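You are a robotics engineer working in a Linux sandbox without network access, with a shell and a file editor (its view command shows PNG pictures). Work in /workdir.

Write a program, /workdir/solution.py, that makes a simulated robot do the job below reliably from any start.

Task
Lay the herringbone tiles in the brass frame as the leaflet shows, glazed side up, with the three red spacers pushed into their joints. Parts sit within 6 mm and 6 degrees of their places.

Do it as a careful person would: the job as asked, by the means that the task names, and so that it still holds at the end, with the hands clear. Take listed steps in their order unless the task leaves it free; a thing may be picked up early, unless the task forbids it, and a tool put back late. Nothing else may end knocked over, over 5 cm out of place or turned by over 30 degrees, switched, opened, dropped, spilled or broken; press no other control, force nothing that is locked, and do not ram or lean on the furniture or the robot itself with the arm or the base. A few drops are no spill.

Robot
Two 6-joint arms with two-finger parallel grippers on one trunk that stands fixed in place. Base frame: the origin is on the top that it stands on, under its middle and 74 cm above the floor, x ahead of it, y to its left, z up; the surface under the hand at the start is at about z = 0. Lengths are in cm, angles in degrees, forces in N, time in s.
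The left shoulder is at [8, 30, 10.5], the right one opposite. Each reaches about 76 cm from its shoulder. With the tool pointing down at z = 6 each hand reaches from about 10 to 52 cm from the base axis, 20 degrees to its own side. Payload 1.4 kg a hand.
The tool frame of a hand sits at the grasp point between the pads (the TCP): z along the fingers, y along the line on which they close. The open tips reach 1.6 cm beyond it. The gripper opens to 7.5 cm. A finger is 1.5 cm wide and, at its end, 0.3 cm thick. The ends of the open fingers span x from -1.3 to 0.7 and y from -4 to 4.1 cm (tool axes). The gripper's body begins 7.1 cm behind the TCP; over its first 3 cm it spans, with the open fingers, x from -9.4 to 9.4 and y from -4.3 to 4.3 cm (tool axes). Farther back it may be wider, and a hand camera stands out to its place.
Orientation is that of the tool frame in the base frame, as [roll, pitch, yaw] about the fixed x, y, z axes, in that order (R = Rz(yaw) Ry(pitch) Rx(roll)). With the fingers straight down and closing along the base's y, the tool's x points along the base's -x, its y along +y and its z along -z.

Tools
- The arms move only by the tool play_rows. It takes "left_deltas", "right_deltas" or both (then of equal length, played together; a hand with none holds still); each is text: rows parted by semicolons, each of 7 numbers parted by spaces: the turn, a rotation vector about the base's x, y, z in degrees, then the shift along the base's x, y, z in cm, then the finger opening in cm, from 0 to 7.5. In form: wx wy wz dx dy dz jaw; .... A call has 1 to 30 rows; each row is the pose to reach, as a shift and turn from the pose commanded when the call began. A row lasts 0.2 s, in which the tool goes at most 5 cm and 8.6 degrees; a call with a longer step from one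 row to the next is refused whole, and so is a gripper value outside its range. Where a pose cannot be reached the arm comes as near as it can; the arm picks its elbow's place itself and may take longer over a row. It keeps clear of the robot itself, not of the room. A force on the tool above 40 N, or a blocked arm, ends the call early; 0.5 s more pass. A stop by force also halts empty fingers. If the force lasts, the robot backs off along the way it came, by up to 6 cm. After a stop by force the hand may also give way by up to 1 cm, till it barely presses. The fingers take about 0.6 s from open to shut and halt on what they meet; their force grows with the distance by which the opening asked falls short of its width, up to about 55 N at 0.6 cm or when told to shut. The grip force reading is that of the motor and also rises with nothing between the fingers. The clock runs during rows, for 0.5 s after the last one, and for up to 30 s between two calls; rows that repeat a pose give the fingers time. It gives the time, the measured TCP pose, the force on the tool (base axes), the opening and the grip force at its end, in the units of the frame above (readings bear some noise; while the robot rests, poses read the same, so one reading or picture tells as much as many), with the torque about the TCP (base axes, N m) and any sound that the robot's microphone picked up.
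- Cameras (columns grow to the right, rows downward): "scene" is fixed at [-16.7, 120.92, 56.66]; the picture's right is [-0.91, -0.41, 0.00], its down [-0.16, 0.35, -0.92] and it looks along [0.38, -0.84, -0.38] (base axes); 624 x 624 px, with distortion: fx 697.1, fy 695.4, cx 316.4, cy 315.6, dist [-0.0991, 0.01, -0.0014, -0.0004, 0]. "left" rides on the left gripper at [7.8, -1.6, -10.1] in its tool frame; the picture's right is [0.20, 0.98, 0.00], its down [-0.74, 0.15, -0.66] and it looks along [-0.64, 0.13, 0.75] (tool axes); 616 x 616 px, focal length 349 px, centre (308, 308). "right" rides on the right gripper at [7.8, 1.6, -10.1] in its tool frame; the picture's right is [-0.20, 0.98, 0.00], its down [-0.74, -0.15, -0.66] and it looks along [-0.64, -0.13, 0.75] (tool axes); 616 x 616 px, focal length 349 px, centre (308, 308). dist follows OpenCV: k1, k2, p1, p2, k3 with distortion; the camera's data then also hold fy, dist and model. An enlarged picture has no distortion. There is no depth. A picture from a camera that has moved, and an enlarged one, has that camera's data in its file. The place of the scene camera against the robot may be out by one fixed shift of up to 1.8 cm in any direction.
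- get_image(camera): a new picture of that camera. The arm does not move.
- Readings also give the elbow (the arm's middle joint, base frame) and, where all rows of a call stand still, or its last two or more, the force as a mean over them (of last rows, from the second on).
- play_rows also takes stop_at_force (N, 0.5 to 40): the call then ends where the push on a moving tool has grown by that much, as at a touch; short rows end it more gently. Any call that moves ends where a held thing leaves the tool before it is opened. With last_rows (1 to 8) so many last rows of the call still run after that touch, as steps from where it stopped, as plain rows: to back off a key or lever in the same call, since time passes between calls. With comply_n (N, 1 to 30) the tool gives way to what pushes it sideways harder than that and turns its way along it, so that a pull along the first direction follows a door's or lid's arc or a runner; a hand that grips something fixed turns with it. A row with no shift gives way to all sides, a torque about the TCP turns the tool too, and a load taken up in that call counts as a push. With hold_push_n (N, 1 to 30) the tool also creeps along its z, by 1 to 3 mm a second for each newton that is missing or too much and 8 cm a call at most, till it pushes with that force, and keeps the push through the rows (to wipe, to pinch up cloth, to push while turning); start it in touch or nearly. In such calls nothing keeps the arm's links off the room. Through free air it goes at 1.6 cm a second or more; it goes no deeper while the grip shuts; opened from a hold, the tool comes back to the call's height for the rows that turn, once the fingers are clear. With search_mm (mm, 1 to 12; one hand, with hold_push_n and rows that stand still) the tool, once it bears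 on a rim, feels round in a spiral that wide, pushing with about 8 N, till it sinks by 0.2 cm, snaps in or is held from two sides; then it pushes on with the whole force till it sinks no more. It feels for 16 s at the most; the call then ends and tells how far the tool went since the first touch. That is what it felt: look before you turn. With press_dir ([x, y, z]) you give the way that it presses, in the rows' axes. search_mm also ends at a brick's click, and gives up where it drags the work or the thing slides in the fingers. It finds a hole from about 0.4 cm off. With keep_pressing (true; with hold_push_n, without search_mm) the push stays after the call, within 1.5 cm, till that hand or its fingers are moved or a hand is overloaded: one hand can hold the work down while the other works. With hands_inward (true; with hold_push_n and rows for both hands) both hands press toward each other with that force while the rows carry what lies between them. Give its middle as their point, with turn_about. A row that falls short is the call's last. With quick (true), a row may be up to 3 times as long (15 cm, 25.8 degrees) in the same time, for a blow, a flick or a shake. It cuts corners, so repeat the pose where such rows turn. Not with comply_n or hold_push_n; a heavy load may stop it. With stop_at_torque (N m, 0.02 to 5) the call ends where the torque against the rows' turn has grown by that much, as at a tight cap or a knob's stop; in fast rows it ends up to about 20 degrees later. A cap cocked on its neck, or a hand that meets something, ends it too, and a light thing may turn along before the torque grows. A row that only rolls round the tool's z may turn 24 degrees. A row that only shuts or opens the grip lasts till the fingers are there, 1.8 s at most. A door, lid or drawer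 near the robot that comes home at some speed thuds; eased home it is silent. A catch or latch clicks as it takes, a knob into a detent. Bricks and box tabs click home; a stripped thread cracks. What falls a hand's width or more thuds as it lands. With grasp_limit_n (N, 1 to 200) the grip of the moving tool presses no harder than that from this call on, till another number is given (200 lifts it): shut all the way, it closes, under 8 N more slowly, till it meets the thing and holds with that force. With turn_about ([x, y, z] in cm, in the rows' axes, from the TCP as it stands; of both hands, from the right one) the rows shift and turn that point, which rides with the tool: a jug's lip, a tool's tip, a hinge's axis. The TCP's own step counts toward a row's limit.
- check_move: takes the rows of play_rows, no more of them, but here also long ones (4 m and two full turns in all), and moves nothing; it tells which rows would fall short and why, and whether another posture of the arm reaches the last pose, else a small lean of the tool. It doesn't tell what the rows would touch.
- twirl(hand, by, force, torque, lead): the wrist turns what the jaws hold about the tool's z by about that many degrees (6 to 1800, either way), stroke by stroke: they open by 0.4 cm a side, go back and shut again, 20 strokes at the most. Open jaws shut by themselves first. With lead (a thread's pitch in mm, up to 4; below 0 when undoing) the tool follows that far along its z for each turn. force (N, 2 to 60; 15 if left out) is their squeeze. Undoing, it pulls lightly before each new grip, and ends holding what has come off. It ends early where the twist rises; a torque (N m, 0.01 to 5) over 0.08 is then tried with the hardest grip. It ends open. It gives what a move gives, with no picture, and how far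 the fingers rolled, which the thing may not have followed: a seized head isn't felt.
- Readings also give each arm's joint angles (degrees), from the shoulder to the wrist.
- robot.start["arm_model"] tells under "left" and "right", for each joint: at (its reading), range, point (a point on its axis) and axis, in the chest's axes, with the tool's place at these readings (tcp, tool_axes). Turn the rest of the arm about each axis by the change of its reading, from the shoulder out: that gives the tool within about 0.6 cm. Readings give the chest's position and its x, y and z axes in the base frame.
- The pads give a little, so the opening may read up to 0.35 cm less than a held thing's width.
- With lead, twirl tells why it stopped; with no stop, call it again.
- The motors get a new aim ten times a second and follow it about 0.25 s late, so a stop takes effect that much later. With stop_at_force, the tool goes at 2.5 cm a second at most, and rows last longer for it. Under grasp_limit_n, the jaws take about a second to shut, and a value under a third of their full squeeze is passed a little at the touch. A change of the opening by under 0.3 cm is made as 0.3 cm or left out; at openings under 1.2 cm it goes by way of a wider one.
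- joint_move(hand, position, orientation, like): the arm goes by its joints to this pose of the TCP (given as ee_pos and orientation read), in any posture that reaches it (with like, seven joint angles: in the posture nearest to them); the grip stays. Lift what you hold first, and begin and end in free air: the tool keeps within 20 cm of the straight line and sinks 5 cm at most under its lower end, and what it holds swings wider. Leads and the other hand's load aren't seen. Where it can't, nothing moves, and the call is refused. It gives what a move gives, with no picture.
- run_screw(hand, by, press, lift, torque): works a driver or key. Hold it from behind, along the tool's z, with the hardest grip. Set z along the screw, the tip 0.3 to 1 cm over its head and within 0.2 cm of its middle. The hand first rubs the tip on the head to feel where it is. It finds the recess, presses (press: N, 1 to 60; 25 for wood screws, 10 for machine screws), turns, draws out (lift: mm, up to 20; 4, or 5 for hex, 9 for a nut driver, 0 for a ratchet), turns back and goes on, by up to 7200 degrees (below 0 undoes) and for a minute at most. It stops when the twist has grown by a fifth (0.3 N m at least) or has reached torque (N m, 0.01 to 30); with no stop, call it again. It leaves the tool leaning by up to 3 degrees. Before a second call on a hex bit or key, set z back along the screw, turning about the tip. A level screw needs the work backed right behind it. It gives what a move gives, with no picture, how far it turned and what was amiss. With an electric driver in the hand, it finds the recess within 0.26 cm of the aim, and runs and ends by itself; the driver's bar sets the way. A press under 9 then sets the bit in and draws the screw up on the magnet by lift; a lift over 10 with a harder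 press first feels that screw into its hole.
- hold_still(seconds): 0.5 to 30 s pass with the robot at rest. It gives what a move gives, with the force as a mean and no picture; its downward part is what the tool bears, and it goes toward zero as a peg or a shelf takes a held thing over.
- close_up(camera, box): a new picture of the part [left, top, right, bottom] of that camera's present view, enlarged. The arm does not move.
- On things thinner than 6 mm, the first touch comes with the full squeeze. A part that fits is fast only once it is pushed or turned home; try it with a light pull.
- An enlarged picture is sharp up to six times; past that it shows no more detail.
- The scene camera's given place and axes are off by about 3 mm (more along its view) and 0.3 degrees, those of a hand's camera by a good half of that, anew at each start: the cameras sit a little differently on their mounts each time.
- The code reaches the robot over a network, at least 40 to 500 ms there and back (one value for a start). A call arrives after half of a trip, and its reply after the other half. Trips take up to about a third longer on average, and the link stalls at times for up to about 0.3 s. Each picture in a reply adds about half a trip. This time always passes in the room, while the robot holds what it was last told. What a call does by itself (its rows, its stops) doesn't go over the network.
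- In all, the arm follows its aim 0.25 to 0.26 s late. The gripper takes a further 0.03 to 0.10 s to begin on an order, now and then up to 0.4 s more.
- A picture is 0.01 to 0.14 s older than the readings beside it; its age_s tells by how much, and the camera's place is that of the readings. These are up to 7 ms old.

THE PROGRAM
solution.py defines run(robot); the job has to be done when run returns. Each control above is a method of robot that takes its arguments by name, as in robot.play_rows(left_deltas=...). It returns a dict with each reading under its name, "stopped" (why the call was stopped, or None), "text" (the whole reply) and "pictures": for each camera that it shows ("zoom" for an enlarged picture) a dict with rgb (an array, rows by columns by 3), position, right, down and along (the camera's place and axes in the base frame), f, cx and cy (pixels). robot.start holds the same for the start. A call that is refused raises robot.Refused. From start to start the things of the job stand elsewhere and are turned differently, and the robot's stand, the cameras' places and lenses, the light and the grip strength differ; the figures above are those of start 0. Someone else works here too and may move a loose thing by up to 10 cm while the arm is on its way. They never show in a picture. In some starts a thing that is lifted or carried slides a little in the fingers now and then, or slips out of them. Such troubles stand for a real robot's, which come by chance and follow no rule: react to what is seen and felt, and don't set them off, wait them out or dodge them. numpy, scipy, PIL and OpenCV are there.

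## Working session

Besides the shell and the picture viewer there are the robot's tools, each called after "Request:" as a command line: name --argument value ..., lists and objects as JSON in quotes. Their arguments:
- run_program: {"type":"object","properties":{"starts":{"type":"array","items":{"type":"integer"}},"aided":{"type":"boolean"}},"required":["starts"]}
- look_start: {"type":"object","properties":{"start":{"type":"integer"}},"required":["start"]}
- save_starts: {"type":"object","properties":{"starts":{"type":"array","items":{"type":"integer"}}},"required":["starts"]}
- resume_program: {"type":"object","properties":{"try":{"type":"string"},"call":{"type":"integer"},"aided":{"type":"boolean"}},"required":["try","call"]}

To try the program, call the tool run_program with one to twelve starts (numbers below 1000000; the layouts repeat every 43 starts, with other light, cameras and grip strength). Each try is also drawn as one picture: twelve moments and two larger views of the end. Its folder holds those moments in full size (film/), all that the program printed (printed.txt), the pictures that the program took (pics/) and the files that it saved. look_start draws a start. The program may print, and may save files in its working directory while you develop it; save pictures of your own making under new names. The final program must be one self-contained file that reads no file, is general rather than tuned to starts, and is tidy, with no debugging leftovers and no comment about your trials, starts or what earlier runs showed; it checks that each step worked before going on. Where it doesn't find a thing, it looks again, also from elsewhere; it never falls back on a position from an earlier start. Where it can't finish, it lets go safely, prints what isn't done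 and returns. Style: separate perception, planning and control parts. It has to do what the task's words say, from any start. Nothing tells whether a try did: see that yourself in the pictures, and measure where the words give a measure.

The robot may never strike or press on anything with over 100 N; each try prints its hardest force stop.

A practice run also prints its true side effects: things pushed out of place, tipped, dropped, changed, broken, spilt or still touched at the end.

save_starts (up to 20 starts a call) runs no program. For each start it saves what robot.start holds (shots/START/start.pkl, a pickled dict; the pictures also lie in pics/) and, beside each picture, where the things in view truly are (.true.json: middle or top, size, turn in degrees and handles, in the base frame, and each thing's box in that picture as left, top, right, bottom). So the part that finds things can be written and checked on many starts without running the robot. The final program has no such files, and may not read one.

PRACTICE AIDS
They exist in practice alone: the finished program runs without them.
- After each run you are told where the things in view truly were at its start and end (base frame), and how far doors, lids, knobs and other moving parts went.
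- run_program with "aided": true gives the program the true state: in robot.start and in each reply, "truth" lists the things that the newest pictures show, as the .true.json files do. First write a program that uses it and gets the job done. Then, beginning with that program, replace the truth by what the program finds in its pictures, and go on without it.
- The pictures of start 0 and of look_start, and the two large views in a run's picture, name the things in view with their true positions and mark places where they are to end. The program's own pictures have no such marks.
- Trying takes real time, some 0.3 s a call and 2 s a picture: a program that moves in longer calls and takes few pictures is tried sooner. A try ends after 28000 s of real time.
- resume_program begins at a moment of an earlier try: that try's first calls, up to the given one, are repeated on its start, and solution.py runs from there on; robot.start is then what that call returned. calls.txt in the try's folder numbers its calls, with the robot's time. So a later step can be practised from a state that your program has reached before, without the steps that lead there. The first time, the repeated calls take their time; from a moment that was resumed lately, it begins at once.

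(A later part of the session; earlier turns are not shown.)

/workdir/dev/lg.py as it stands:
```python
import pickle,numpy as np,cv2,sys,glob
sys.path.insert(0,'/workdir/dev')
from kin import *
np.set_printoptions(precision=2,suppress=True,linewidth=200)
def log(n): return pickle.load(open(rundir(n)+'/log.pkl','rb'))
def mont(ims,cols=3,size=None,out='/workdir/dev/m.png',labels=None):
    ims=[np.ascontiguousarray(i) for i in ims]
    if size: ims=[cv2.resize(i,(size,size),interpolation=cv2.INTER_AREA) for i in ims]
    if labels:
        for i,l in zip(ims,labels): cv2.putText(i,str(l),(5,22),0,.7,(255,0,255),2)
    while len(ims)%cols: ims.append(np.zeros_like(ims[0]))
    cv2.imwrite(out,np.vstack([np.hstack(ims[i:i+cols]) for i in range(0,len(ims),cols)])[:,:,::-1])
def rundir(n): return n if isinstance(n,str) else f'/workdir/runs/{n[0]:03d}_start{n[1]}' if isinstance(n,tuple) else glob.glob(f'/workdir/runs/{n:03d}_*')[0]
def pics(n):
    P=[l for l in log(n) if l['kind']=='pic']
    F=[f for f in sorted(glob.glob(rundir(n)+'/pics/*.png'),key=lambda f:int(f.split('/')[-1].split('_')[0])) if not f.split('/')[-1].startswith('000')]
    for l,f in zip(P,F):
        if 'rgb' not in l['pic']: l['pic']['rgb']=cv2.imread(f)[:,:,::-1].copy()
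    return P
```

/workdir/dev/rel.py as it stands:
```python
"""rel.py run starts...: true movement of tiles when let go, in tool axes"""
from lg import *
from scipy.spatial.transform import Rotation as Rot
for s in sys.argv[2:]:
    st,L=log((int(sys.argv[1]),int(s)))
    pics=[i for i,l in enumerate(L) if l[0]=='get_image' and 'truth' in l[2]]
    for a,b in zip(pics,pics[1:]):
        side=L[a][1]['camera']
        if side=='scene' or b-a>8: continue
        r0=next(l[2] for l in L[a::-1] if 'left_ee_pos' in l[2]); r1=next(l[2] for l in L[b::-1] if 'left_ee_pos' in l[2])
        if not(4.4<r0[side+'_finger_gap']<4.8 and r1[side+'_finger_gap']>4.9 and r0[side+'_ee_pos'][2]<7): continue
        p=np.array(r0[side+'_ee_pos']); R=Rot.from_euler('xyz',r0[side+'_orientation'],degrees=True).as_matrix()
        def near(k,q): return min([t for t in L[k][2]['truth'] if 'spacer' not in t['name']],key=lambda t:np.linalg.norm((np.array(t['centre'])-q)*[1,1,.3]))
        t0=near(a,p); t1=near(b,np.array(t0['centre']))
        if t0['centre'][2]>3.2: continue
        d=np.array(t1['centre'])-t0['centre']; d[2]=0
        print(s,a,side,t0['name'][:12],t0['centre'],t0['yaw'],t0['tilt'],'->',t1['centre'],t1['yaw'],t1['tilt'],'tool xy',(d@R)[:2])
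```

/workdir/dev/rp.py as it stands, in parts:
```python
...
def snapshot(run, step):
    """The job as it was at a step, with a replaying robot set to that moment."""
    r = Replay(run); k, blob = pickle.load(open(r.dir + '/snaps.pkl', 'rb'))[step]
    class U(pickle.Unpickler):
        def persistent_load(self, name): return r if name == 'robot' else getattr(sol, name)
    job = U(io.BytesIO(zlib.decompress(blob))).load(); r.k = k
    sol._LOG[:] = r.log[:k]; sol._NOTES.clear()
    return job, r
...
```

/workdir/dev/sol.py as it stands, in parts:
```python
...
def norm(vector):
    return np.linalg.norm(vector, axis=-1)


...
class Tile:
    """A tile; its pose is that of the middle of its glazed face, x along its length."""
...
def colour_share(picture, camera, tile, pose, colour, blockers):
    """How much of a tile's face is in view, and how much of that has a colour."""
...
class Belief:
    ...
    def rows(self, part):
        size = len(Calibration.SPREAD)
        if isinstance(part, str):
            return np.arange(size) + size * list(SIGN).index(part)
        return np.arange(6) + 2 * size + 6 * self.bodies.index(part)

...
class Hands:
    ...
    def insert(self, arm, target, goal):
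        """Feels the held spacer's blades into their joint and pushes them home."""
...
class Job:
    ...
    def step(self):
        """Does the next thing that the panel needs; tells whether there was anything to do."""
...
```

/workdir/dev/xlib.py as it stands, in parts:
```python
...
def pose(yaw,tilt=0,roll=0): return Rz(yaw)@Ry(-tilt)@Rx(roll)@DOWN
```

View /workdir/dev/m.png

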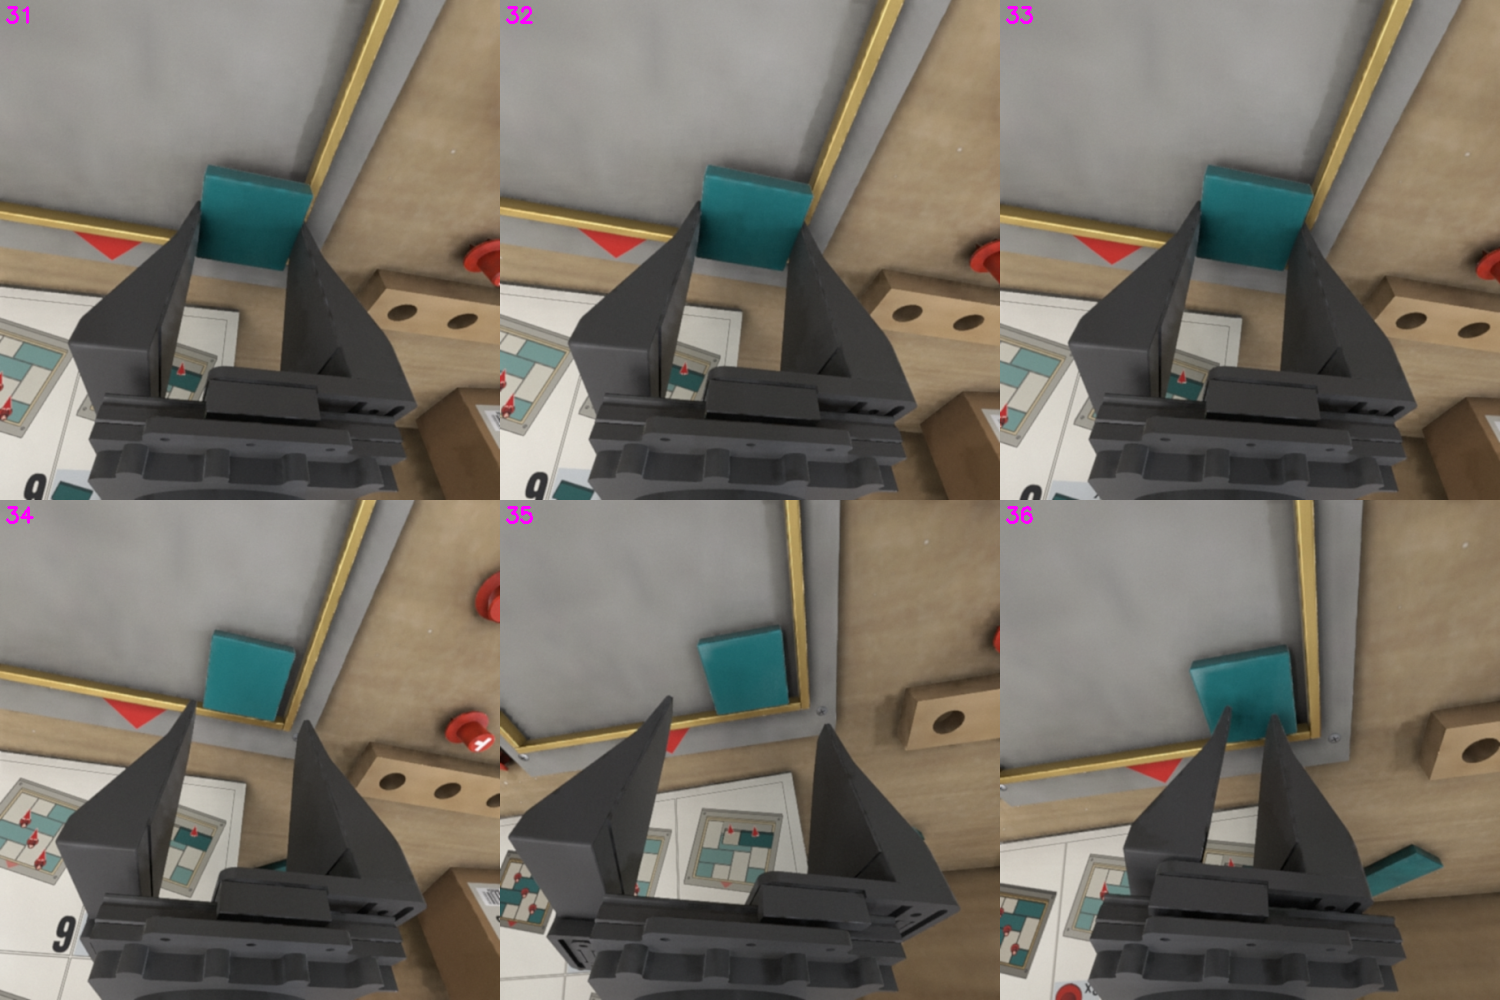

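```bash
cd /workdir/dev; cat > /tmp/a.py <<'EOF'
import sys; sys.path.insert(0,'/workdir/dev')
from lg import *
st,L=log((int(sys.argv[1]),int(sys.argv[2])))
for k in range(int(sys.argv[3]),int(sys.argv[4])):
    n,kw,r=L[k]
    if n!='play_rows': print(k,n,[ (t['name'][:9],t['centre'],t['yaw'],t['tilt']) for t in r.get('truth',[]) if np.linalg.norm(np.array(t['centre'])-p)<4] if 'p' in globals() else ''); continue
    s='left' if 'left_deltas' in kw else 'right'; rows=kw[s+'_deltas'].split(';'); p=np.array(r[s+'_ee_pos'])
    print(k,s[0],len(rows),rows[-1],'|',r['time_s'],r[s+'_ee_pos'],r[s+'_orientation'],r[s+'_finger_gap'],r[s+'_finger_force'],r[s+'_wrist_force'],r['stopped'] or '',r.get('sound',''))
EOF
cp /tmp/a.py lc.py; python lc.py 16 0 80 90; python lc.py 16 4 86 94; python lc.py 16 4 151 159
python - <<'EOF'
from rp import *
job,r=snapshot((16,0),4)
orig=Tile.borne_out
def bo(self,support,picture,camera,pose,blockers):
    o=orig(self,support,picture,camera,pose,blockers); print(self,self.pose.p,support.sides,round(support.share,2),colour_share(picture,camera,self,pose,self.colour,blockers),o); return o
Tile.borne_out=bo
try: job.step()
except Setback as e: print(e)
EOF
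```

```text
80 l 2  0.035 0.240 0.147 -0.052 0.005 -0.068 0.000 | 122.0 [37.87, 17.46, 4.49] [179.1, 1.5, 178.6] 4.69 54.9 [0.7, -0.5, 0.6]  
81 get_image [('square te', [37.8, 17.6, 3.2], 0.0, 0)]
82 l 3  -0.002 -0.005 0.000 -0.004 0.001 -0.836 0.000 | 123.4 [37.91, 17.46, 3.79] [179.1, 1.6, 178.6] 4.69 54.8 [-0.2, -0.3, 0.0]  
83 get_image [('square te', [37.8, 17.6, 2.5], 0.0, 0)]
84 l 1 0.000 0.000 0.000 0.000 0.000 0.000 4.980 | 125.0 [37.9, 17.08, 3.89] [-180.0, 1.5, 178.5] 4.99 0.1 [-0.6, -1.0, 0.2]  
85 l 1 0.000 0.000 0.000 0.000 0.000 0.000 5.350 | 126.2 [37.92, 17.2, 3.84] [179.6, 1.5, 178.5] 5.29 0.2 [-0.9, -0.2, 0.3]  
86 l 3  0.002 0.005 0.000 0.002 -0.001 0.999 5.350 | 127.4 [37.78, 17.35, 4.55] [179.4, 0.8, 178.5] 5.29 0.0 [-0.5, 0.2, -0.8]  
87 l 4  0.005 0.013 0.000 0.011 -0.004 3.497 5.350 | 128.8 [37.78, 17.33, 7.95] [179.4, 0.6, 178.4] 5.29 0.0 [0.3, 0.4, -0.8]  
88 get_image []
89 l 5  2.169 0.285 -22.625 0.344 -0.464 0.022 7.500 | 130.7 [38.15, 17.01, 8.22] [177.2, 0.5, 156.1] 7.5 0.1 [0.5, -0.2, 0.1]  
86 l 2  -0.173 -0.071 -0.179 0.090 0.001 0.095 0.000 | 126.2 [37.47, 17.02, 3.84] [178.3, 8.0, 90.6] 4.67 54.3 [0.7, 0.5, -1.3]  
87 l 2  -0.173 -0.071 -0.279 0.090 -0.009 0.095 0.000 | 127.1 [37.58, 17.05, 3.95] [178.4, 8.4, 90.1] 4.67 53.9 [-1.4, 0.4, -0.7]  
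88 get_image [('square wh', [37.6, 17.2, 2.1], 89.0, 0)]
89 l 1 0.000 0.000 0.000 0.000 0.000 0.000 4.980 | 128.8 [37.31, 17.01, 3.9] [178.7, 8.3, 90.3] 4.98 0.0 [-0.5, 0.8, -1.4]  
90 l 1 0.000 0.000 0.000 0.000 0.000 0.000 5.350 | 130.1 [37.29, 16.99, 4.02] [179.1, 8.2, 90.4] 5.38 0.0 [-1.8, -0.5, -0.8]  
91 l 3  -0.001 0.058 0.022 0.007 -0.003 1.007 5.350 | 131.2 [37.59, 16.82, 4.92] [178.6, 8.4, 90.3] 5.38 0.1 [5.0, -2.8, -0.4]  
92 l 4  -0.016 -0.032 -0.000 0.015 -0.007 3.517 5.350 | 132.6 [37.53, 16.9, 8.36] [178.8, 8.4, 90.3] 5.38 0.0 [-0.8, -0.7, -1.3]  
93 get_image []
151 l 2  0.069 -0.342 0.401 0.036 0.084 0.079 0.000 | 190.1 [37.48, 11.79, 3.89] [178.6, 0.7, 90.8] 4.7 54.3 [1.9, -0.8, -0.2]  
152 l 2  0.068 -0.041 -0.102 -0.064 0.014 0.079 0.000 | 191.1 [37.41, 11.8, 3.85] [178.7, 0.6, 90.8] 4.7 53.5 [0.8, -1.1, -0.3]  
153 get_image [('square te', [37.5, 12.4, 2.3], -90.0, 1)]
154 l 1 0.000 0.000 0.000 0.000 0.000 0.000 4.980 | 192.6 [37.12, 11.81, 3.96] [179.2, 0.5, 90.7] 4.99 0.1 [0.2, -0.8, -0.4]  
155 l 1 0.000 0.000 0.000 0.000 0.000 0.000 5.350 | 193.9 [37.15, 11.86, 3.98] [179.0, 0.3, 90.6] 5.41 0.0 [1.3, -0.3, -1.0]  
156 l 3  -0.007 -0.009 -0.000 0.004 -0.003 1.005 5.350 | 195.1 [37.33, 11.83, 4.82] [178.8, 0.4, 90.7] 5.41 0.0 [-3.7, 2.3, -2.2]  
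157 l 4  -0.017 -0.023 -0.000 0.007 -0.005 3.511 5.350 | 196.4 [37.37, 11.74, 8.36] [178.6, 0.5, 90.7] 5.41 0.0 [1.3, -1.1, 0.0]  
158 get_image []
long teal tile [62.94 27.53  1.09] [0 0 0 0] 0.0 (0.0, 0.0) False
square teal tile [37.53 16.84  2.38] [12 12  7 12] 0.72 (np.float64(1.0), np.float32(1.0)) True
square teal tile [37.53 16.84  2.38] [12 12  7 12] 0.72 (np.float64(1.0), np.float32(1.0)) True
long teal tile [62.92 27.54  1.09] [22 24  0 12] 0.97 (np.float64(0.5777777777777777), np.float32(1.0)) True
square teal tile [37.53 16.84  2.38] [ 0 10  8  0] 0.36 (np.float64(0.8), np.float32(1.0)) False
long teal tile [62.92 27.54  1.09] [22 24  0 12] 0.97 (np.float64(0.5777777777777777), np.float32(1.0)) True
square teal tile [37.38 16.76  2.38] [ 0 11 20  0] 0.62 (np.float64(0.8), np.float32(1.0)) False
square teal tile [37.38 16.76  2.38] [ 5 10  2  6] 0.62 (np.float64(0.8), np.float32(0.9)) False
square teal tile [37.38 16.76  2.38] [ 0 12 22  8] 0.93 (np.float64(0.8), np.float32(0.9)) False
square teal tile [37.38 16.76  2.38] [ 7 11 12  8] 0.75 (np.float64(0.8), np.float32(1.0)) True
square teal tile [37.38 16.76  2.38] [ 5 12 15  3] 0.71 (np.float64(0.8), np.float32(1.0)) False
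square teal tile [37.38 16.76  2.38] [ 3 11 20  3] 0.73 (np.float64(0.84), np.float32(1.0)) False
square teal tile [37.38 16.76  2.38] [ 1 11 16  3] 0.62 (np.float64(0.8), np.float32(1.0)) False
the square teal tile doesn't show under the fingers
```

```bash
cd /workdir/dev; cat > rel2.py <<'EOF'
"""rel2.py run starts: tool's movement (tool axes) when the jaws open from a hold"""
from lg import *
from scipy.spatial.transform import Rotation as Rot
for s in sys.argv[2:]:
    st,L=log((int(sys.argv[1]),int(s))); prev={}; out=[]
    for k,(n,kw,r) in enumerate(L):
        if n!='play_rows' or 'refused' in r: continue
        a='left' if 'left_deltas' in kw else 'right'; rows=kw[a+'_deltas'].split(';'); jaw=float(rows[-1].split()[-1])
        if a in prev and len(rows)==1:
            p=prev[a]; R=Rot.from_euler('xyz',p[a+'_orientation'],degrees=True).as_matrix(); d=(np.array(r[a+'_ee_pos'])-p[a+'_ee_pos'])@R
            if p[a+'_finger_force']>2 and jaw>0 and p[a+'_finger_gap']>1: out.append('%d%s g%.2f>%.2f %s'%(k,a[0],p[a+'_finger_gap'],jaw,d))
        prev[a]=r
    print(s,' | '.join(out))
EOF
python rel2.py 16 0 4 8 3; python rel.py 16 8 3 | cut -c1-150
```

```text
0 61l g1.45>3.40 [ 0.06 -0.02  0.11] | 84l g4.69>4.98 [-0.   -0.38 -0.11] | 148l g4.68>4.98 [-0.04 -0.04  0.1 ] | 172l g4.69>4.98 [-0.02  0.02  0.  ] | 213l g4.72>4.98 [ 0.07 -0.06 -0.01] | 235l g4.72>4.98 [ 0.07 -0.03 -0.11] | 286r g4.72>4.98 [ 0.04  0.28 -0.09] | 397l g4.72>4.98 [ 0.06  0.02 -0.28] | 440r g4.72>4.98 [ 0.   -0.05 -0.06] | 599r g1.43>3.40 [-0.04  0.01 -0.05]
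4 56l g4.70>4.98 [ 0.03 -0.03 -0.  ] | 89l g4.67>4.98 [-0.03 -0.27  0.05] | 154l g4.70>4.98 [ 0.01 -0.29 -0.12] | 231l g4.72>4.98 [ 0.03 -0.02 -0.06] | 256l g4.74>5.80 [ 0.   -0.02 -0.  ] | 301l g4.70>4.98 [ 0.03  0.01 -0.02] | 331l g4.70>4.98 [-0.06 -0.03 -0.03] | 357l g4.70>4.98 [ 0.01 -0.02 -0.  ] | 378l g4.69>5.80 [-0.18 -0.02  0.07] | 412l g4.72>5.80 [ 0.01 -0.01  0.03] | 448r g4.70>4.98 [-0.04  0.13 -0.12] | 474l g4.72>4.98 [ 0.11 -0.01 -0.  ] | 503r g4.67>4.98 [-0.13 -0.08 -0.17] | 543l g1.42>3.20 [0.05 0.02 0.1 ] | 619l g1.42>3.20 [-0.13 -0.06  0.13] | 666l g1.42>3.20 [-0.02 -0.01  0.24]
8 89l g4.71>4.98 [-0.03 -0.04 -0.02] | 130r g4.69>4.98 [-0.02  0.02  0.15] | 150l g4.71>5.80 [0.06 0.01 0.03] | 191r g4.71>4.98 [-0.05 -0.02 -0.1 ] | 226r g4.73>4.98 [ 0.02 -0.07 -0.2 ] | 258r g4.73>4.98 [-0.06 -0.12 -0.06] | 348l g4.71>4.98 [ 0.01 -0.03 -0.01] | 397l g4.73>4.98 [-0.06  0.   -0.27] | 420r g4.73>4.98 [ 0.04 -0.01  0.04] | 484l g4.73>4.98 [ 0.02 -0.08 -0.07] | 559r g4.71>5.80 [0.07 0.02 0.15] | 642r g4.71>5.80 [ 0.   -0.01  0.1 ] | 694l g4.69>4.98 [-0.04 -0.01 -0.11] | 851l g1.43>3.20 [-0.03 -0.07  0.13] | 1023l g1.47>3.40 [ 0.02 -0.01  0.05] | 1054r g1.43>3.40 [0.05 0.05 0.1 ] | 1101r g1.43>3.20 [ 0.02  0.13 -0.04] | 1178l g1.43>3.20 [-0.01  0.01  0.01]
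3 76r g4.67>4.98 [-0.07 -0.06 -0.01] | 141r g4.67>4.98 [-0.06 -0.17 -0.03] | 164r g4.67>5.80 [0.01 0.01 0.01] | 193r g4.67>4.98 [-0.1   0.02  0.05] | 214r g4.71>4.98 [ 0.1  -0.11 -0.02] | 252r g4.71>4.98 [-0.09 -0.01  0.02] | 433r g4.71>4.98 [-0.13  0.11 -0.13] | 458r g4.71>5.80 [ 0.09 -0.05  0.16] | 496r g4.71>4.98 [ 0.03 -0.12 -0.05] | 744r g4.71>5.80 [ 0.09 -0.13 -0.03] | 782r g4.71>5.80 [ 0.1  -0.01  0.15] | 836r g4.67>5.80 [-0.04  0.01  0.21] | 899r g4.67>5.80 [ 0.02  0.05 -0.01] | 950r g4.67>5.80 [0.01 0.03 0.05] | 1024r g4.67>5.80 [0.   0.01 0.02] | 1068r g4.67>4.98 [ 0.04  0.04 -0.01] | 1184r g4.71>5.80 [ 0.09 -0.12  0.1 ] | 1237r g4.67>5.80 [0. 0. 0.] | 1266r g4.71>5.80 [ 0.01 -0.02  0.01] | 1302r g4.67>5.80 [ 0.12 -0.01 -0.01] | 1359r g4.67>5.80 [ 0.03 -0.02  0.08] | 1396r g4.67>4.98 [ 0.02 -0.    0.14] | 1441r g4.67>5.80 [0.03 0.04 0.03] | 1515r g4.71>4.98 [ 0.08  0.01 -0.02] | 1537r g4.71>4.98 [-0.15  0.09 -0.01] | 1587l g4.71>5.80 [-0.03 -0.    0.01] | 1622r g4.71>4.98 [ 0.11 -0.04 -0.  ] | 1664r g4.67>4.98 [-0.1  -0.03 -0.07] | 1881r g1.44>3.20 [ 0.   -0.24  0.01] | 1939l g1.41>3.40 [ 0.07  0.02 -0.03] | 2123r g1.41>3.40 [ 0.02 -0.02  0.11] | 2157r g1.44>3.20 [-0.1   0.04 -0.  ] | 2313r g1.44>3.40 [-0.16 -0.1   0.33] | 2361r g1.41>3.20 [-0.15  0.07  0.32]
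8 190 right square teal  [42.6, -12.6, 2.5] 180.0 1 -> [42.5, -12.4, 1.8] -180.0 0 tool xy [-0.2  0.1]
8 225 right long white t [40.1, -2.4, 2.3] 0.0 0 -> [40.1, -2.4, 1.8] 0.0 0 tool xy [0. 0.]
8 257 right long teal ti [37.5, -10.0, 2.7] 90.0 1 -> [37.5, -10.0, 1.8] 90.0 0 tool xy [0. 0.]
8 347 left long white t [35.1, 2.6, 2.5] 0.0 0 -> [35.2, 2.6, 1.8] 0.0 0 tool xy [-0.1  -0.01]
8 395 left long teal ti [32.4, -4.7, 2.7] -90.0 2 -> [32.4, -4.7, 1.8] -90.0 0 tool xy [0. 0.]
8 419 right long white t [30.1, -12.6, 2.4] 1.0 1 -> [30.1, -12.6, 1.8] 1.0 0 tool xy [0. 0.]
8 483 left long teal ti [27.4, 0.3, 2.4] -90.0 1 -> [27.4, 0.3, 1.8] -90.0 0 tool xy [0. 0.]
8 690 left square white [27.5, -7.9, 2.7] 0.0 8 -> [27.3, -7.7, 1.8] -1.0 0 tool xy [ 0.21 -0.19]
3 74 right square teal  [42.6, -17.3, 2.5] -90.0 1 -> [42.6, -17.3, 1.8] -90.0 0 tool xy [0. 0.]
3 139 right square white [42.6, -27.6, 2.1] -90.0 1 -> [42.5, -27.6, 1.8] -90.0 0 tool xy [-0.  -0.1]
3 192 right square teal  [42.6, -32.7, 2.5] 180.0 1 -> [42.7, -32.7, 1.8] -180.0 0 tool xy [0.  0.1]
3 213 right long white t [40.2, -22.4, 2.5] -180.0 0 -> [40.2, -22.6, 1.8] -179.0 0 tool xy [-0.01 -0.2 ]
3 429 right long white t [35.3, -17.4, 2.1] 180.0 1 -> [35.1, -17.5, 1.8] 180.0 0 tool xy [ 0.19 -0.11]
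3 493 right long teal ti [32.5, -24.6, 2.2] -89.0 2 -> [32.3, -24.6, 1.8] -90.0 0 tool xy [-0.  -0.2]
3 1514 right long teal ti [32.4, -24.8, 2.6] 89.0 1 -> [32.4, -24.8, 1.8] 89.0 0 tool xy [0. 0.]
3 1536 right long white t [29.9, -32.6, 2.4] -179.0 0 -> [29.9, -32.2, 1.8] 180.0 0 tool xy [0.01 0.4 ]
3 1621 right long teal ti [27.4, -20.0, 2.7] -90.0 1 -> [27.4, -20.0, 1.8] -90.0 0 tool xy [0. 0.]
3 1660 right square white [27.5, -27.5, 2.2] -179.0 2 -> [27.5, -27.5, 1.8] -180.0 0 tool xy [0. 0.]
```

```bash
cd /workdir/dev; grep -h "slide: down" ../runs/016_start*/notes.txt | cut -c1-130 | head -50; grep -h -B8 "can't be laid" ../runs/016_start[48]/notes.txt | cut -c1-170
```

```text
[300 p88] slide: down [0.   0.03 0.  ] [-0.    0.1   0.17] [-0.17 -0.07 -0.61] [ 1.5 -0.5  5.6]
[336 p103] slide: down [-0.12  0.12  0.06] [ 0.3   0.5  -0.17] [-0.14  0.05 -0.47] [ 0.2 -0.3  3.4]
[409 p127] slide: down [-0.04 -0.03  0.  ] [ 0.16 -0.29  0.02] [-0.11  0.01 -0.72] [ 1.  -0.3  5. ]
[468 p146] slide: down [-0.03 -0.02 -0.02] [0.18 0.17 0.1 ] [-0.08  0.02 -0.79] [ 0.3 -1.5  4.4]
[485 p152] slide: down [ 0.09 -0.05  0.09] [-0.15 -0.42  0.01] [-0.05 -0.05 -0.69] [ 1.2 -0.9  4. ]
[502 p158] slide: down [-0.09  0.03  0.04] [-0.22  0.23 -0.41] [-0.07  0.07 -0.7 ] [ 1.2 -1.3  4.4]
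[526 p167] slide: down [-0.    0.03 -0.07] [ 0.19  0.02 -0.02] [-0.09  0.03 -0.72] [ 2.2 -2.8  5.6]
[88 p31] slide: down [-0.03 -0.03 -0.21] [-0.04  0.04 -0.08] [-0.07 -0.04 -0.9 ] [4.6 1.  6.5]
[265 p79] slide: down [-0.05 -0.   -0.08] [-0.18  0.31  0.12] [ 0.03  0.08 -0.6 ] [2.1 0.7 4.4]
[300 p94] slide: down [-0.09  0.   -0.02] [-0.26  0.2   0.17] [-0.03  0.02 -0.34] [3.4 0.6 3.8]
[334 p109] slide: down [ 0.03 -0.01 -0.  ] [-0.01  0.06 -0.05] [ 0.04 -0.08 -0.7 ] [-0.1  0.5  4.3]
[369 p124] slide: down [-0.03  0.    0.  ] [-0.24  0.05 -0.32] [ 0.02 -0.02 -0.7 ] [1.8 0.9 4.1]
[532 p174] slide: down [-0.11 -0.14 -0.09] [-0.16  0.07 -0.35] [-0.11  0.05 -0.79] [3.4 0.1 6.9]
[594 p198] slide: down [-0.01 -0.03 -0.04] [-0.21  0.14  0.11] [-0.05 -0.09 -0.78] [2.8 1.9 5.5]
[629 p213] slide: down [0.05 0.03 0.43] [ 0.04  0.11 -0.13] [-0.03  0.05 -0.35] [ 0.4 -0.6  1.6]
[669 p230] slide: down [ 0.02 -0.13 -0.06] [-0.32 -0.1  -0.14] [-0.16 -0.15 -0.9 ] [ 2.3 -0.4  3.8]
[712 p248] slide: down [ 0.06  0.02 -0.07] [-0.11 -0.04 -0.05] [ 0.03 -0.   -0.63] [2.7 0.  3.1]
[1081 p345] slide: down [-0.02  0.01 -0.2 ] [-0.04  0.21 -0.21] [ 0.02 -0.09 -0.7 ] [2.9 1.5 4.1]
[1094 p349] slide: down [-0.15 -0.04  0.14] [ 0.15  0.13 -0.25] [-0.2  -0.03 -0.57] [ 1.2 -0.3  3.3]
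[1107 p353] slide: down [-0.14 -0.04 -0.01] [-0.19  0.73  0.15] [-0.11 -0.16 -0.72] [ 3.1 -0.1  4.5]
[1144 p368] slide: down [-0.04 -0.01 -0.16] [-0.16  0.24 -0.12] [-0.11 -0.04 -0.49] [2.6 0.8 4.1]
[1160 p373] slide: down [-0.12  0.01 -0.03] [-0.1   0.31  0.04] [-0.14 -0.07 -0.52] [ 0.7 -0.3  1.6]
[1411 p438] slide: down [-0.14  0.01  0.07] [-0.01  0.7  -0.01] [-0.13 -0.1  -0.18] [2.6 0.9 1.8]
[1549 p482] slide: down [-0.16 -0.1  -0.04] [ 0.02  0.5  -0.06] [-0.14  0.02 -0.55] [ 0.5 -0.4  4.9]
[1687 p520] slide: down [-0.06  0.02 -0.01] [-0.06  0.16 -0.03] [-0.22  0.1  -0.66] [ 1.6 -0.6  4.4]
[1723 p535] slide: down [-0.17 -0.17 -0.05] [-0.16  0.18 -0.13] [-0.36  0.05 -0.61] [3.3 0.5 2.5]
[1758 p550] slide: down [-0.04 -0.07 -0.03] [-0.06  0.14 -0.07] [-0.22 -0.04 -0.6 ] [2.9 0.5 5. ]
[1793 p565] slide: down [-0.12 -0.14 -0.03] [-0.18  0.63 -0.28] [-0.25  0.08 -0.4 ] [2.7 1.  4. ]
[1893 p600] slide: down [-0.04  0.02 -0.04] [ 0.07  0.05 -0.11] [-0.29  0.05 -0.72] [1.3 0.1 6.4]
[2170 p681] slide: down [-0.06 -0.   -0.04] [ 0.09  0.25 -0.1 ] [-0.42 -0.07 -0.4 ] [1.6 0.3 3.8]
[2205 p696] slide: down [-0.03 -0.01 -0.01] [-0.04  0.21 -0.17] [-0.28 -0.17 -0.46] [-0.9 -0.2  3.9]
[2240 p711] slide: down [ 0.04 -0.04 -0.04] [-0.22 -0.14  0.14] [-0.26 -0.15 -0.57] [ 0.  -0.1  6. ]
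[2275 p726] slide: down [-0.02  0.   -0.03] [ 0.1   0.16 -0.08] [-0.41 -0.21 -0.52] [2.3 0.4 7.8]
[101 p35] slide: down [ 0.06 -0.02 -0.04] [-0.    0.01 -0.02] [ 0.04  0.08 -0.78] [ 1.5 -0.6  5.4]
[166 p54] slide: down [-0.08  0.04 -0.04] [0.   0.08 0.08] [-0.1  -0.03 -0.84] [ 3.1 -1.9  5.1]
[182 p59] slide: down [-0.12  0.06 -0.06] [-0.    0.35 -0.27] [-0.07  0.11 -0.66] [ 2.2 -1.1  3. ]
[197 p64] slide: down [-0.02 -0.04 -0.01] [0.05 0.14 0.02] [-0.08 -0.03 -0.75] [ 1.2 -0.5  4.9]
[555 p150] slide: down [-0.13  0.08 -0.01] [-0.03  0.23 -0.03] [ 0.    0.11 -0.67] [ 1.9 -0.2  4.2]
[271 p71] slide: down [-0.12 -0.03 -0.13] [ 0.01  0.47 -0.16] [-0.04 -0.17 -0.9 ] [1.  1.2 4.4]
[309 p87] slide: down [-0.06 -0.01 -0.16] [-0.17  0.45 -0.21] [-0.03 -0.08 -0.86] [2.2 0.7 4.6]
[432 p118] slide: down [-0.1  -0.05 -0.05] [-0.25  0.05 -0.26] [ 0.04 -0.01 -0.64] [1.6 2.5 3.9]
[498 p139] slide: down [ 0.01 -0.01 -0.08] [-0.17  0.36  0.03] [-0.    0.06 -0.88] [1.3 0.6 7. ]
[572 p163] slide: down [ 0.02  0.03 -0.11] [ 0.33 -0.06  0.11] [ 0.11  0.12 -0.71] [ 0.6 -1.7  3.7]
[592 p170] slide: down [-0.01 -0.09 -0.24] [-0.04 -0.04 -0.11] [ 0.12 -0.1  -0.95] [2.  2.3 5.7]
[864 p245] slide: down [-0.04 -0.06 -0.04] [-0.08  0.11 -0.03] [ 0.06 -0.16 -0.8 ] [2.5 3.  4.6]
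[889 p255] slide: down [-0.06  0.03  0.01] [ 0.17  0.1  -0.07] [ 0.14 -0.11 -0.76] [-0.4  0.5  3.7]
[925 p270] slide: down [-0.09 -0.13 -0.03] [-0.31  0.14 -0.03] [-0.06 -0.12 -0.7 ] [2.4 1.8 3.1]
[948 p279] slide: down [-0.13 -0.06 -0.03] [-0.01  0.2   0.08] [ 0.05  0.01 -0.75] [1.  0.5 3.7]
[963 p284] slide: down [-0.   -0.07  0.  ] [ 0.25  0.13 -0.08] [ 0.08 -0.16 -0.77] [ 0.2 -0.5  3.5]
[982 p291] slide: down [-0.12 -0.01 -0.01] [-0.51  0.64  0.28] [ 0.03 -0.19 -0.74] [0.2 1.5 2.7]
[231 p73] held True [0.16 0.04 0.83] [ -0.38  -0.8  179.9 ] residual [ 0.08  0.09  0.02 -0.31  0.28  0.39]
[231 p73] lay: align 2.65 [-0.    0.05  0.01] [-0.2   0.14 -0.04] [-0.1   0.12  0.03]
[236 p74] PLACED long white tile [-0.05 -0.15  0.01  0.01 -0.21 -0.87]
[236 p74] STEP 9
[238 p75] plan long teal tile [27.19 61.6   1.1 ] 0 left 0.0 6.4 0.04 True [31.84 15.11  3.03] 0.0
[243 p75] pick: down [0.06 0.08 0.18] [ 0.45 -0.11 -0.24] [-1.  -1.1 -1.2]
[244 p75] pick: shut [0.04 0.08 0.19] [ 0.27 -0.25 -0.23] 4.74
[249 p76] held True [-0.21  0.05  0.73] [-0.3   0.66 -0.05] residual [ 0.05  0.1  -0.01 -0.2   0.35 -0.07]
[249 p76] SETBACK the long teal tile can't be laid as it is held
--
[393 p109] held True [0.07 0.03 0.99] [ -0.18  -1.47 179.97] residual [-0.11  0.04  0.03  0.4  -0.26 -0.08]
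[395 p110] held True [0.22 0.03 0.95] [   1.66    1.89 -179.82] residual [-0.16  0.04  0.05  0.44 -0.23 -0.32]
[395 p110] lay: align 3.85 [ 0.12 -0.03 -0.32] [0.43 1.27 0.29] [0.   0.03 0.02]
[399 p111] held True [0.08 0.03 0.98] [ -0.14  -1.62 179.98] residual [-0.15  0.03  0.03  0.29 -0.22 -0.29]
[399 p111] lay: align 3.85 [-0.16  0.02  0.07] [ 0.16 -0.89 -0.44] [0.08 0.16 0.21]
[403 p112] held True [0.08 0.03 0.99] [ -0.13  -1.68 179.97] residual [-0.08  0.12  0.04  0.24 -0.14 -0.13]
[403 p112] lay: align 3.85 [-0.02 -0.1  -0.11] [-0.02  0.1   0.03] [0.01 0.04 0.18]
[405 p113] held True [0.41 0.06 0.06] [-30.55  -0.51 176.84] residual [-0.09  0.11  0.04  0.34 -0.23 -0.13]
[405 p113] SETBACK the long white tile can't be laid as it is held
--
[539 p154] held True [ 0.03 -0.03  1.05] [-0.25  0.23  0.07] residual [-0.04 -0.03 -0.05 -0.22 -0.41 -0.15]
[541 p155] held True [ 0.34 -0.04  1.07] [ 1.   -8.94  1.36] residual [-0.01 -0.09 -0.06 -0.19 -0.01  0.05]
[541 p155] lay: align 3.85 [ 0.28  0.13 -0.28] [0.82 9.02 1.21] [ 0.04  0.03 -0.15]
[545 p156] held True [ 0.04 -0.03  1.06] [ 1.11 -0.83  0.77] residual [ 0.02  0.04  0.03  0.04 -0.29  0.17]
[545 p156] lay: align 3.85 [-0.32 -0.08 -0.03] [ 0.03 -7.87 -0.64] [ 0.01 -0.02 -0.08]
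[549 p157] held True [ 0.04 -0.03  1.05] [ 1.44 -0.08  1.18] residual [ 0.02 -0.07 -0.04 -0.2  -0.04  0.01]
[549 p157] lay: align 3.85 [ 0.    0.13 -0.03] [ 0.64 -0.48  0.81] [0.04 0.06 0.12]
[552 p158] held True [ 0.03 -0.04  1.09] [ 1.38 -0.77  0.99] residual [ 0.03 -0.13 -0.02 -0.2  -0.35 -0.06]
[552 p158] SETBACK the square white tile can't be laid as it is held
--
[614 p181] slide [ 0.01 -0.08 -0.   -0.    0.    0.31] [-0.18 -1.15 -0.96] [1.2 2.6 4.1] [26.95  0.5   2.32]
[620 p183] nudged [ 0.09 -0.08  0.   -0.18 -0.06 -0.1 ]
[620 p183] STEP 19
[622 p184] plan square white tile [12.06  4.09  1.11] 0 right 0.0 6.4 0.02 True [26.9  -7.16  3.  ] 0.0
[628 p184] pick: down [-0.06 -0.04  0.09] [-0.1  -0.25  0.12] [-0.2  6.3 -0.8]
[629 p184] pick: shut [ 0.04 -0.03  0.12] [-0.   -0.28 -0.08] 4.71
[633 p185] held True [ 0.21 -0.02  0.89] [-0.66 -0.59 -0.25] residual [-0.01  0.14 -0.09 -0.49  0.15  0.01]
[635 p186] held True [0.64 0.04 0.64] [-2.47 -6.19 -1.91] residual [ 0.    0.01 -0.03 -0.21  0.21  0.34]
[635 p186] SETBACK the square white tile can't be laid as it is held
```

```bash
cd /workdir/dev; cat ov.py; sed -n '/^class Edges\|^Edges\|^def straight_edge/,/^class Tile/p' ../src/p2_pictures.py | head -40; sed -n '/^def fit_edges/,$p' ../src/p2_pictures.py
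```

```text
"""ov.py run start picture-numbers [crop=] [size=] [cols=]: exact replay, overlays of the map after each picture"""
from rp import *
import ds,sol
a=[x for x in sys.argv[1:] if '=' not in x]; o=dict(x.split('=') for x in sys.argv[1:] if '=' in x)
N=[n for x in a[2:] for n in (range(int(x.split(':')[0]),int(x.split(':')[1])+1) if ':' in x else [int(x)])]
old=World.digest; ims=[]; lab=[]
npic=lambda: sum(l[0] in ("get_image","close_up") for l in sol._LOG)
of=sol.fit_edges
def fe(*a):
    f=of(*a)
    if npic() in N and 'v' in o and (not isinstance(a[1],Pose) or True): print(npic(),f.step[:6],[(str(b)[:8],s.visible,round(float(s.share),2),s.sides) for b,s in zip(a[2],f.support)])
    return f
sol.fit_edges=fe
def dg(self,p,held=None):
    v,seen=old(self,p,held); n=npic()
    if n in N and self.surveyed:
        im=ds.overlay(v,self.belief.bodies+self.spacers,2)
        if held is not None and isinstance(held,Tile): ds.draw(im,v.camera,held,v.tool@held.pose,(0,255,0),2)
        x0,y0,x1,y1=map(int,o.get('crop','0,0,616,616').split(',')); ims.append(im[2*y0:2*y1,2*x0:2*x1]); lab.append(n)
        if n>=max(N): raise End()
    return v,seen
World.digest=dg
job,r=replay((int(a[0]),int(a[1])))
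mont(ims,int(o.get('cols',min(2,len(ims)))),int(o.get('size',600)),labels=lab)
def straight_edge(side, across, level, half_length, count, outward=1, slack=0.0, share=1.0):
    """An edge along one of a body's four sides."""
    turn = about_z(90.0 * side)
    points = grid([across], np.linspace(-half_length, half_length, count), [level]) @ turn.T
    return Edge(np.full(count, side), points, np.tile(turn[:, 1], (count, 1)), np.tile(outward * turn[:, 0], (count, 1)),
                np.full(count, slack), np.full(count, share))


def joined(edges):
    return Edge(*map(np.concatenate, zip(*edges)))


def refine_peak(values, index):
    rows = np.arange(len(values))
    before, at, after = (values[rows, np.clip(index + k, 0, values.shape[1] - 1)] for k in (-1, 0, 1))
    return index + np.clip(0.5 * (before - after) / np.minimum(before - 2 * at + after, -1e-9), -0.5, 0.5)


def steepest_near(slopes, index):
    near = np.abs(np.arange(slopes.shape[1]) - index[:, None]) <= 1
    return refine_peak(slopes, np.where(near, slopes, -np.inf).argmax(1))


class Tile:
def fit_edges(picture, tool, bodies, covariance, start, reaches, usable, blockers=()):
    """Fits the tool's pose and the bodies' poses to the picture's edges.

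    The result is a step of six values for the tool and for each body, weighed against the
    covariance of their present poses, and tells how well each body's edges were found.
    """
    prior = np.linalg.inv(covariance)
    step = np.array(start, float)
    usable = (usable & ~grow(picture.colours["red"], 3)).astype(np.uint8)

    def placed():
        steps = step.reshape(-1, 6)
        return tool.nudged(steps[0]), [body.pose.nudged(s) for body, s in zip(bodies, steps[1:])]

    for reach in reaches:
        hand, poses = placed()
        boxes = [body.boxes(pose, 0.04) for body, pose in zip(bodies, poses)]
        matches = [match_edges(picture, picture.camera(hand), body, pose, reach,
                               [*blockers, *itertools.chain(*boxes[:k], *boxes[k + 1:])], usable)
                   for k, (body, pose) in enumerate(zip(bodies, poses))]
        for softness in (1.0, 0.5, 0.25, 0.12):
            hand, poses = placed()
            information, pull, support = prior.copy(), -prior @ step, []
            for k, (body, pose, match) in enumerate(zip(bodies, poses, matches)):
                errors, points, slopes = edge_errors(picture.camera(hand), pose, match)
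                rows = np.zeros((len(errors), len(step)))
                rows[:, :6] = -motion_slopes(points, slopes, hand.p)
                rows[:, 6 * k + 6:6 * k + 12] = motion_slopes(points, slopes, pose.p)
                slack = match.slack * norm(slopes)
                tolerance = 0.6 + slack + softness * reach * norm(slopes)
                weights = match.found / (1 + (errors / tolerance) ** 2) ** 2 / (body.NOISE ** 2 + 4 * slack ** 2)
                information += rows.T @ (rows * weights[:, None])
                pull -= rows.T @ (weights * errors)
                good = match.found & (np.abs(errors) < 1.2 + slack)
                support.append(Support(len(good), good.sum() / max(len(good), 1),
                                       np.bincount(match.side[good], minlength=4)))
            step += np.linalg.solve(information, pull)
    return Fit(step, np.linalg.inv(information), support)


def colour_share(picture, camera, tile, pose, colour, blockers):
    """How much of a tile's face is in view, and how much of that has a colour."""
    points = pose.apply(tile.face())
    pixels, depth = camera.project(points)
    seen = (depth > 2) & (sample((picture.clear & ~picture.colours["red"]).astype(np.uint8), pixels, 0) > 0)
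    for box in blockers:
        seen &= ~box.hides(camera.pose.p, points)
    if not seen.any():
        return 0.0, 0.0
    return seen.mean(), sample(picture.colours[colour].astype(np.uint8), pixels[seen], 0).mean()


def rest_pose(tile, pose, supports):
    """How a tile comes to lie on the table and some boxes when it is lowered at a pose's place."""
    x, y = tile.half[:2] - 0.1
    points = grid(np.linspace(-x, x, 26 if tile.long else 13), np.linspace(-y, y, 13), [0])
    base = flat_pose(*pose.apply(-UP * TILE_THICK)[:2], 0, pose.yaw)
    plane = linprog(UP, -(points + UP), -heights(supports, base.apply(points)), bounds=(None, None)).x
    slope = rotation(np.degrees(np.arctan([plane[1], -plane[0], 0])))
    return base @ Pose(UP * plane[2], slope) @ Pose(UP * TILE_THICK)


def fit_resting(view, tile, pose, freedom, blockers):
    """Fits a tile from a start pose; gives the share of its edges that show, or 0, and its pose."""
    trial = copy(tile)
    trial.pose = pose
    fit = fit_edges(view.picture, view.tool, [trial], np.diag(np.r_[Belief.WOBBLE, freedom]), np.zeros(12),
                    REACHES, view.picture.clear, blockers)
    pose, camera = pose.nudged(fit.step[6:]), view.picture.camera(view.tool.nudged(fit.step[:6]))
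    return fit.support[0].share * tile.borne_out(fit.support[0], view.picture, camera, pose, blockers), pose


def find_rest(view, tile, floor, supports, blockers, unexplained):
    """The pose, flat on the floor or leaning on supports, that a picture bears out best, or None.

    With unexplained set, the tile may also lie on something that is not known.
    """
    centre, tight = view.camera.project(tile.pose.p)[0], spread(1.0, 8.0, 0.05, 0.5)

    def at_level(level):
        return flat_pose(*view.camera.on_level(centre, level), tile.pose.yaw)

    level, blockers = TILE_THICK + heights(floor, tile.pose.p), blockers + supports
    share, flat = fit_resting(view, tile, at_level(level), spread(1.0, 8.0), blockers)
    sunk = min((box.distance(flat.apply(tile.face(0.4) - UP * 0.6)).min() for box in supports + floor), default=1)
    options, starts = [(share + 0.08 * (share > 0) - 0.25 * (sunk < 0), flat)], [flat]
    for shift in grid([0, -0.7, 0.7], [0, -0.7, 0.7], [0]):
        pose = rest_pose(tile, at_level(level + 0.4).shifted(shift), floor + supports)
        if all(norm(pose.step_to(start)[2:5] * [8, 1, 1]) > 3.5 for start in starts):
            starts.append(pose)
            share, pose = fit_resting(view, tile, Pose(at_level(pose.p[2]).p, pose.R), tight, blockers)
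            rest = rest_pose(tile, pose, floor + supports)
            if norm(rest.step_to(flat)[2:5] * [8, 1, 1]) > 3.5:
                options.append(fit_resting(view, tile, rest, spread(1.0, 8.0, 0.1, 1.5), blockers))
    share, pose = max(options, key=lambda option: option[0])
    if share < 0.6 and unexplained:
        tilts = [rotation([x, y, 0]) for x, y in ((0, 0), (15, 0), (-15, 0), (0, 15), (0, -15))]
        share, pose = max((fit_resting(view, tile, at_level(level + 0.9) @ Pose(R=tilt), spread(1.0, 8.0, 0.7, 9.0),
                                       blockers) for tilt in tilts), key=lambda option: option[0])
        share *= share > 0.75 and -0.3 < pose.apply(tile.hull)[:, 2].min() - level + TILE_THICK < 1.4
    return pose if share > 0.5 else None


def find_tiles(camera, colour, mask, unknown, face_level):
    """Rough poses of flat tiles that explain a colour mask; face_level gives their height by pixel."""
    scale, found = 5.0, []
    evidence = np.where(unknown, 0, np.where(mask, 1.0, -1.0)).astype(np.float32)
    for blob in blobs(mask & ~unknown, 120):
        top = face_level(np.median(blob, axis=0))
        places = camera.on_level(blob[::max(1, len(blob) // 400)], top)
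        low, high = places.min(0), places.max(0)
        middle = np.median(places, axis=0)
        if (high - low).max() > 34 or camera.elevation(middle) < 17 or norm(high - low) < 3.5:
            continue
        shape = ((high - low)[:2] * scale + 16 * scale).astype(int)
        origin = low - [8, 8, 0]
        cells = origin + grid(np.arange(shape[0]), np.arange(shape[1]), [0]) / scale
        pixels, depth = camera.project(cells)
        patch = (sample(evidence, pixels) * (depth > 1)).reshape(shape).astype(np.float32)
        reach = (np.abs(cells - (low + high) / 2) < (high - low) / 2 + 0.5).all(1).reshape(shape)
        sweep = (camera.pose.p - middle)[:2] * TILE_THICK / (camera.pose.p[2] - top + TILE_THICK)
        for _ in range(4):
            best = best_tile_shape(patch, reach, sweep, scale)
            if best is None:
                break
            long, yaw, cell = best
            found.append(Tile(colour, long, flat_pose(*(origin[:2] + cell / scale), top, yaw)))
    return found


def tile_outline(long, yaw, sweep, scale, margin):
    """A tile's face and the sides that show, as seen in the plane of the face."""
    half = np.array([TILE_LENGTH if long else TILE_WIDTH, TILE_WIDTH]) / 2 + margin
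    corners = grid([-1, 1], [-1, 1]) * half @ about_z(yaw)[:2, :2].T
    corners = (np.vstack([corners, corners + sweep]) * scale + 45)[:, ::-1]
    image = np.zeros((91, 91), np.uint8)
    cv2.fillConvexPoly(image, cv2.convexHull((corners * 16).astype(np.int32)), 255, cv2.LINE_AA, 4)
    return image.astype(np.float32) / 255


def best_tile_shape(patch, reach, sweep, scale):
    """The tile that best covers the patch's evidence; it is struck from the patch."""
    if (patch[reach] > 0).sum() < 11 * scale ** 2:
        return None

    def rate(long, yaw):
        inside = tile_outline(long, yaw, sweep, scale, -0.1)
        kernel = 1.4 * inside - 0.4 * tile_outline(long, yaw, sweep, scale, 0.6)
        score = np.where(reach, cv2.filter2D(patch, -1, kernel, borderType=cv2.BORDER_CONSTANT), -1e9)
        return score.max(), long, yaw, np.array(np.unravel_index(score.argmax(), score.shape))

    best = max((rate(long, yaw) for long in (True, False) for yaw in np.arange(0.0, 180 if long else 90, 15)),
               key=lambda rated: rated[0])
    for turn in (6, 3):
        best = max([best, rate(best[1], best[2] - turn), rate(best[1], best[2] + turn)], key=lambda rated: rated[0])
    _, long, yaw, (i, j) = best
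    cover = np.zeros(np.array(patch.shape) + 90, np.float32)
    cover[i:i + 91, j:j + 91] = tile_outline(long, yaw, sweep, scale, -0.1)
    cover = cover[45:-45, 45:-45] > 0.5
    hits, misses = (patch[cover] > 0.3).mean(), (patch[cover] < -0.3).mean()
    patch[grow(cover, 1)] = -0.2
    return (long, yaw, np.array([i, j])) if hits > 0.45 and misses < 0.3 * hits else None
```

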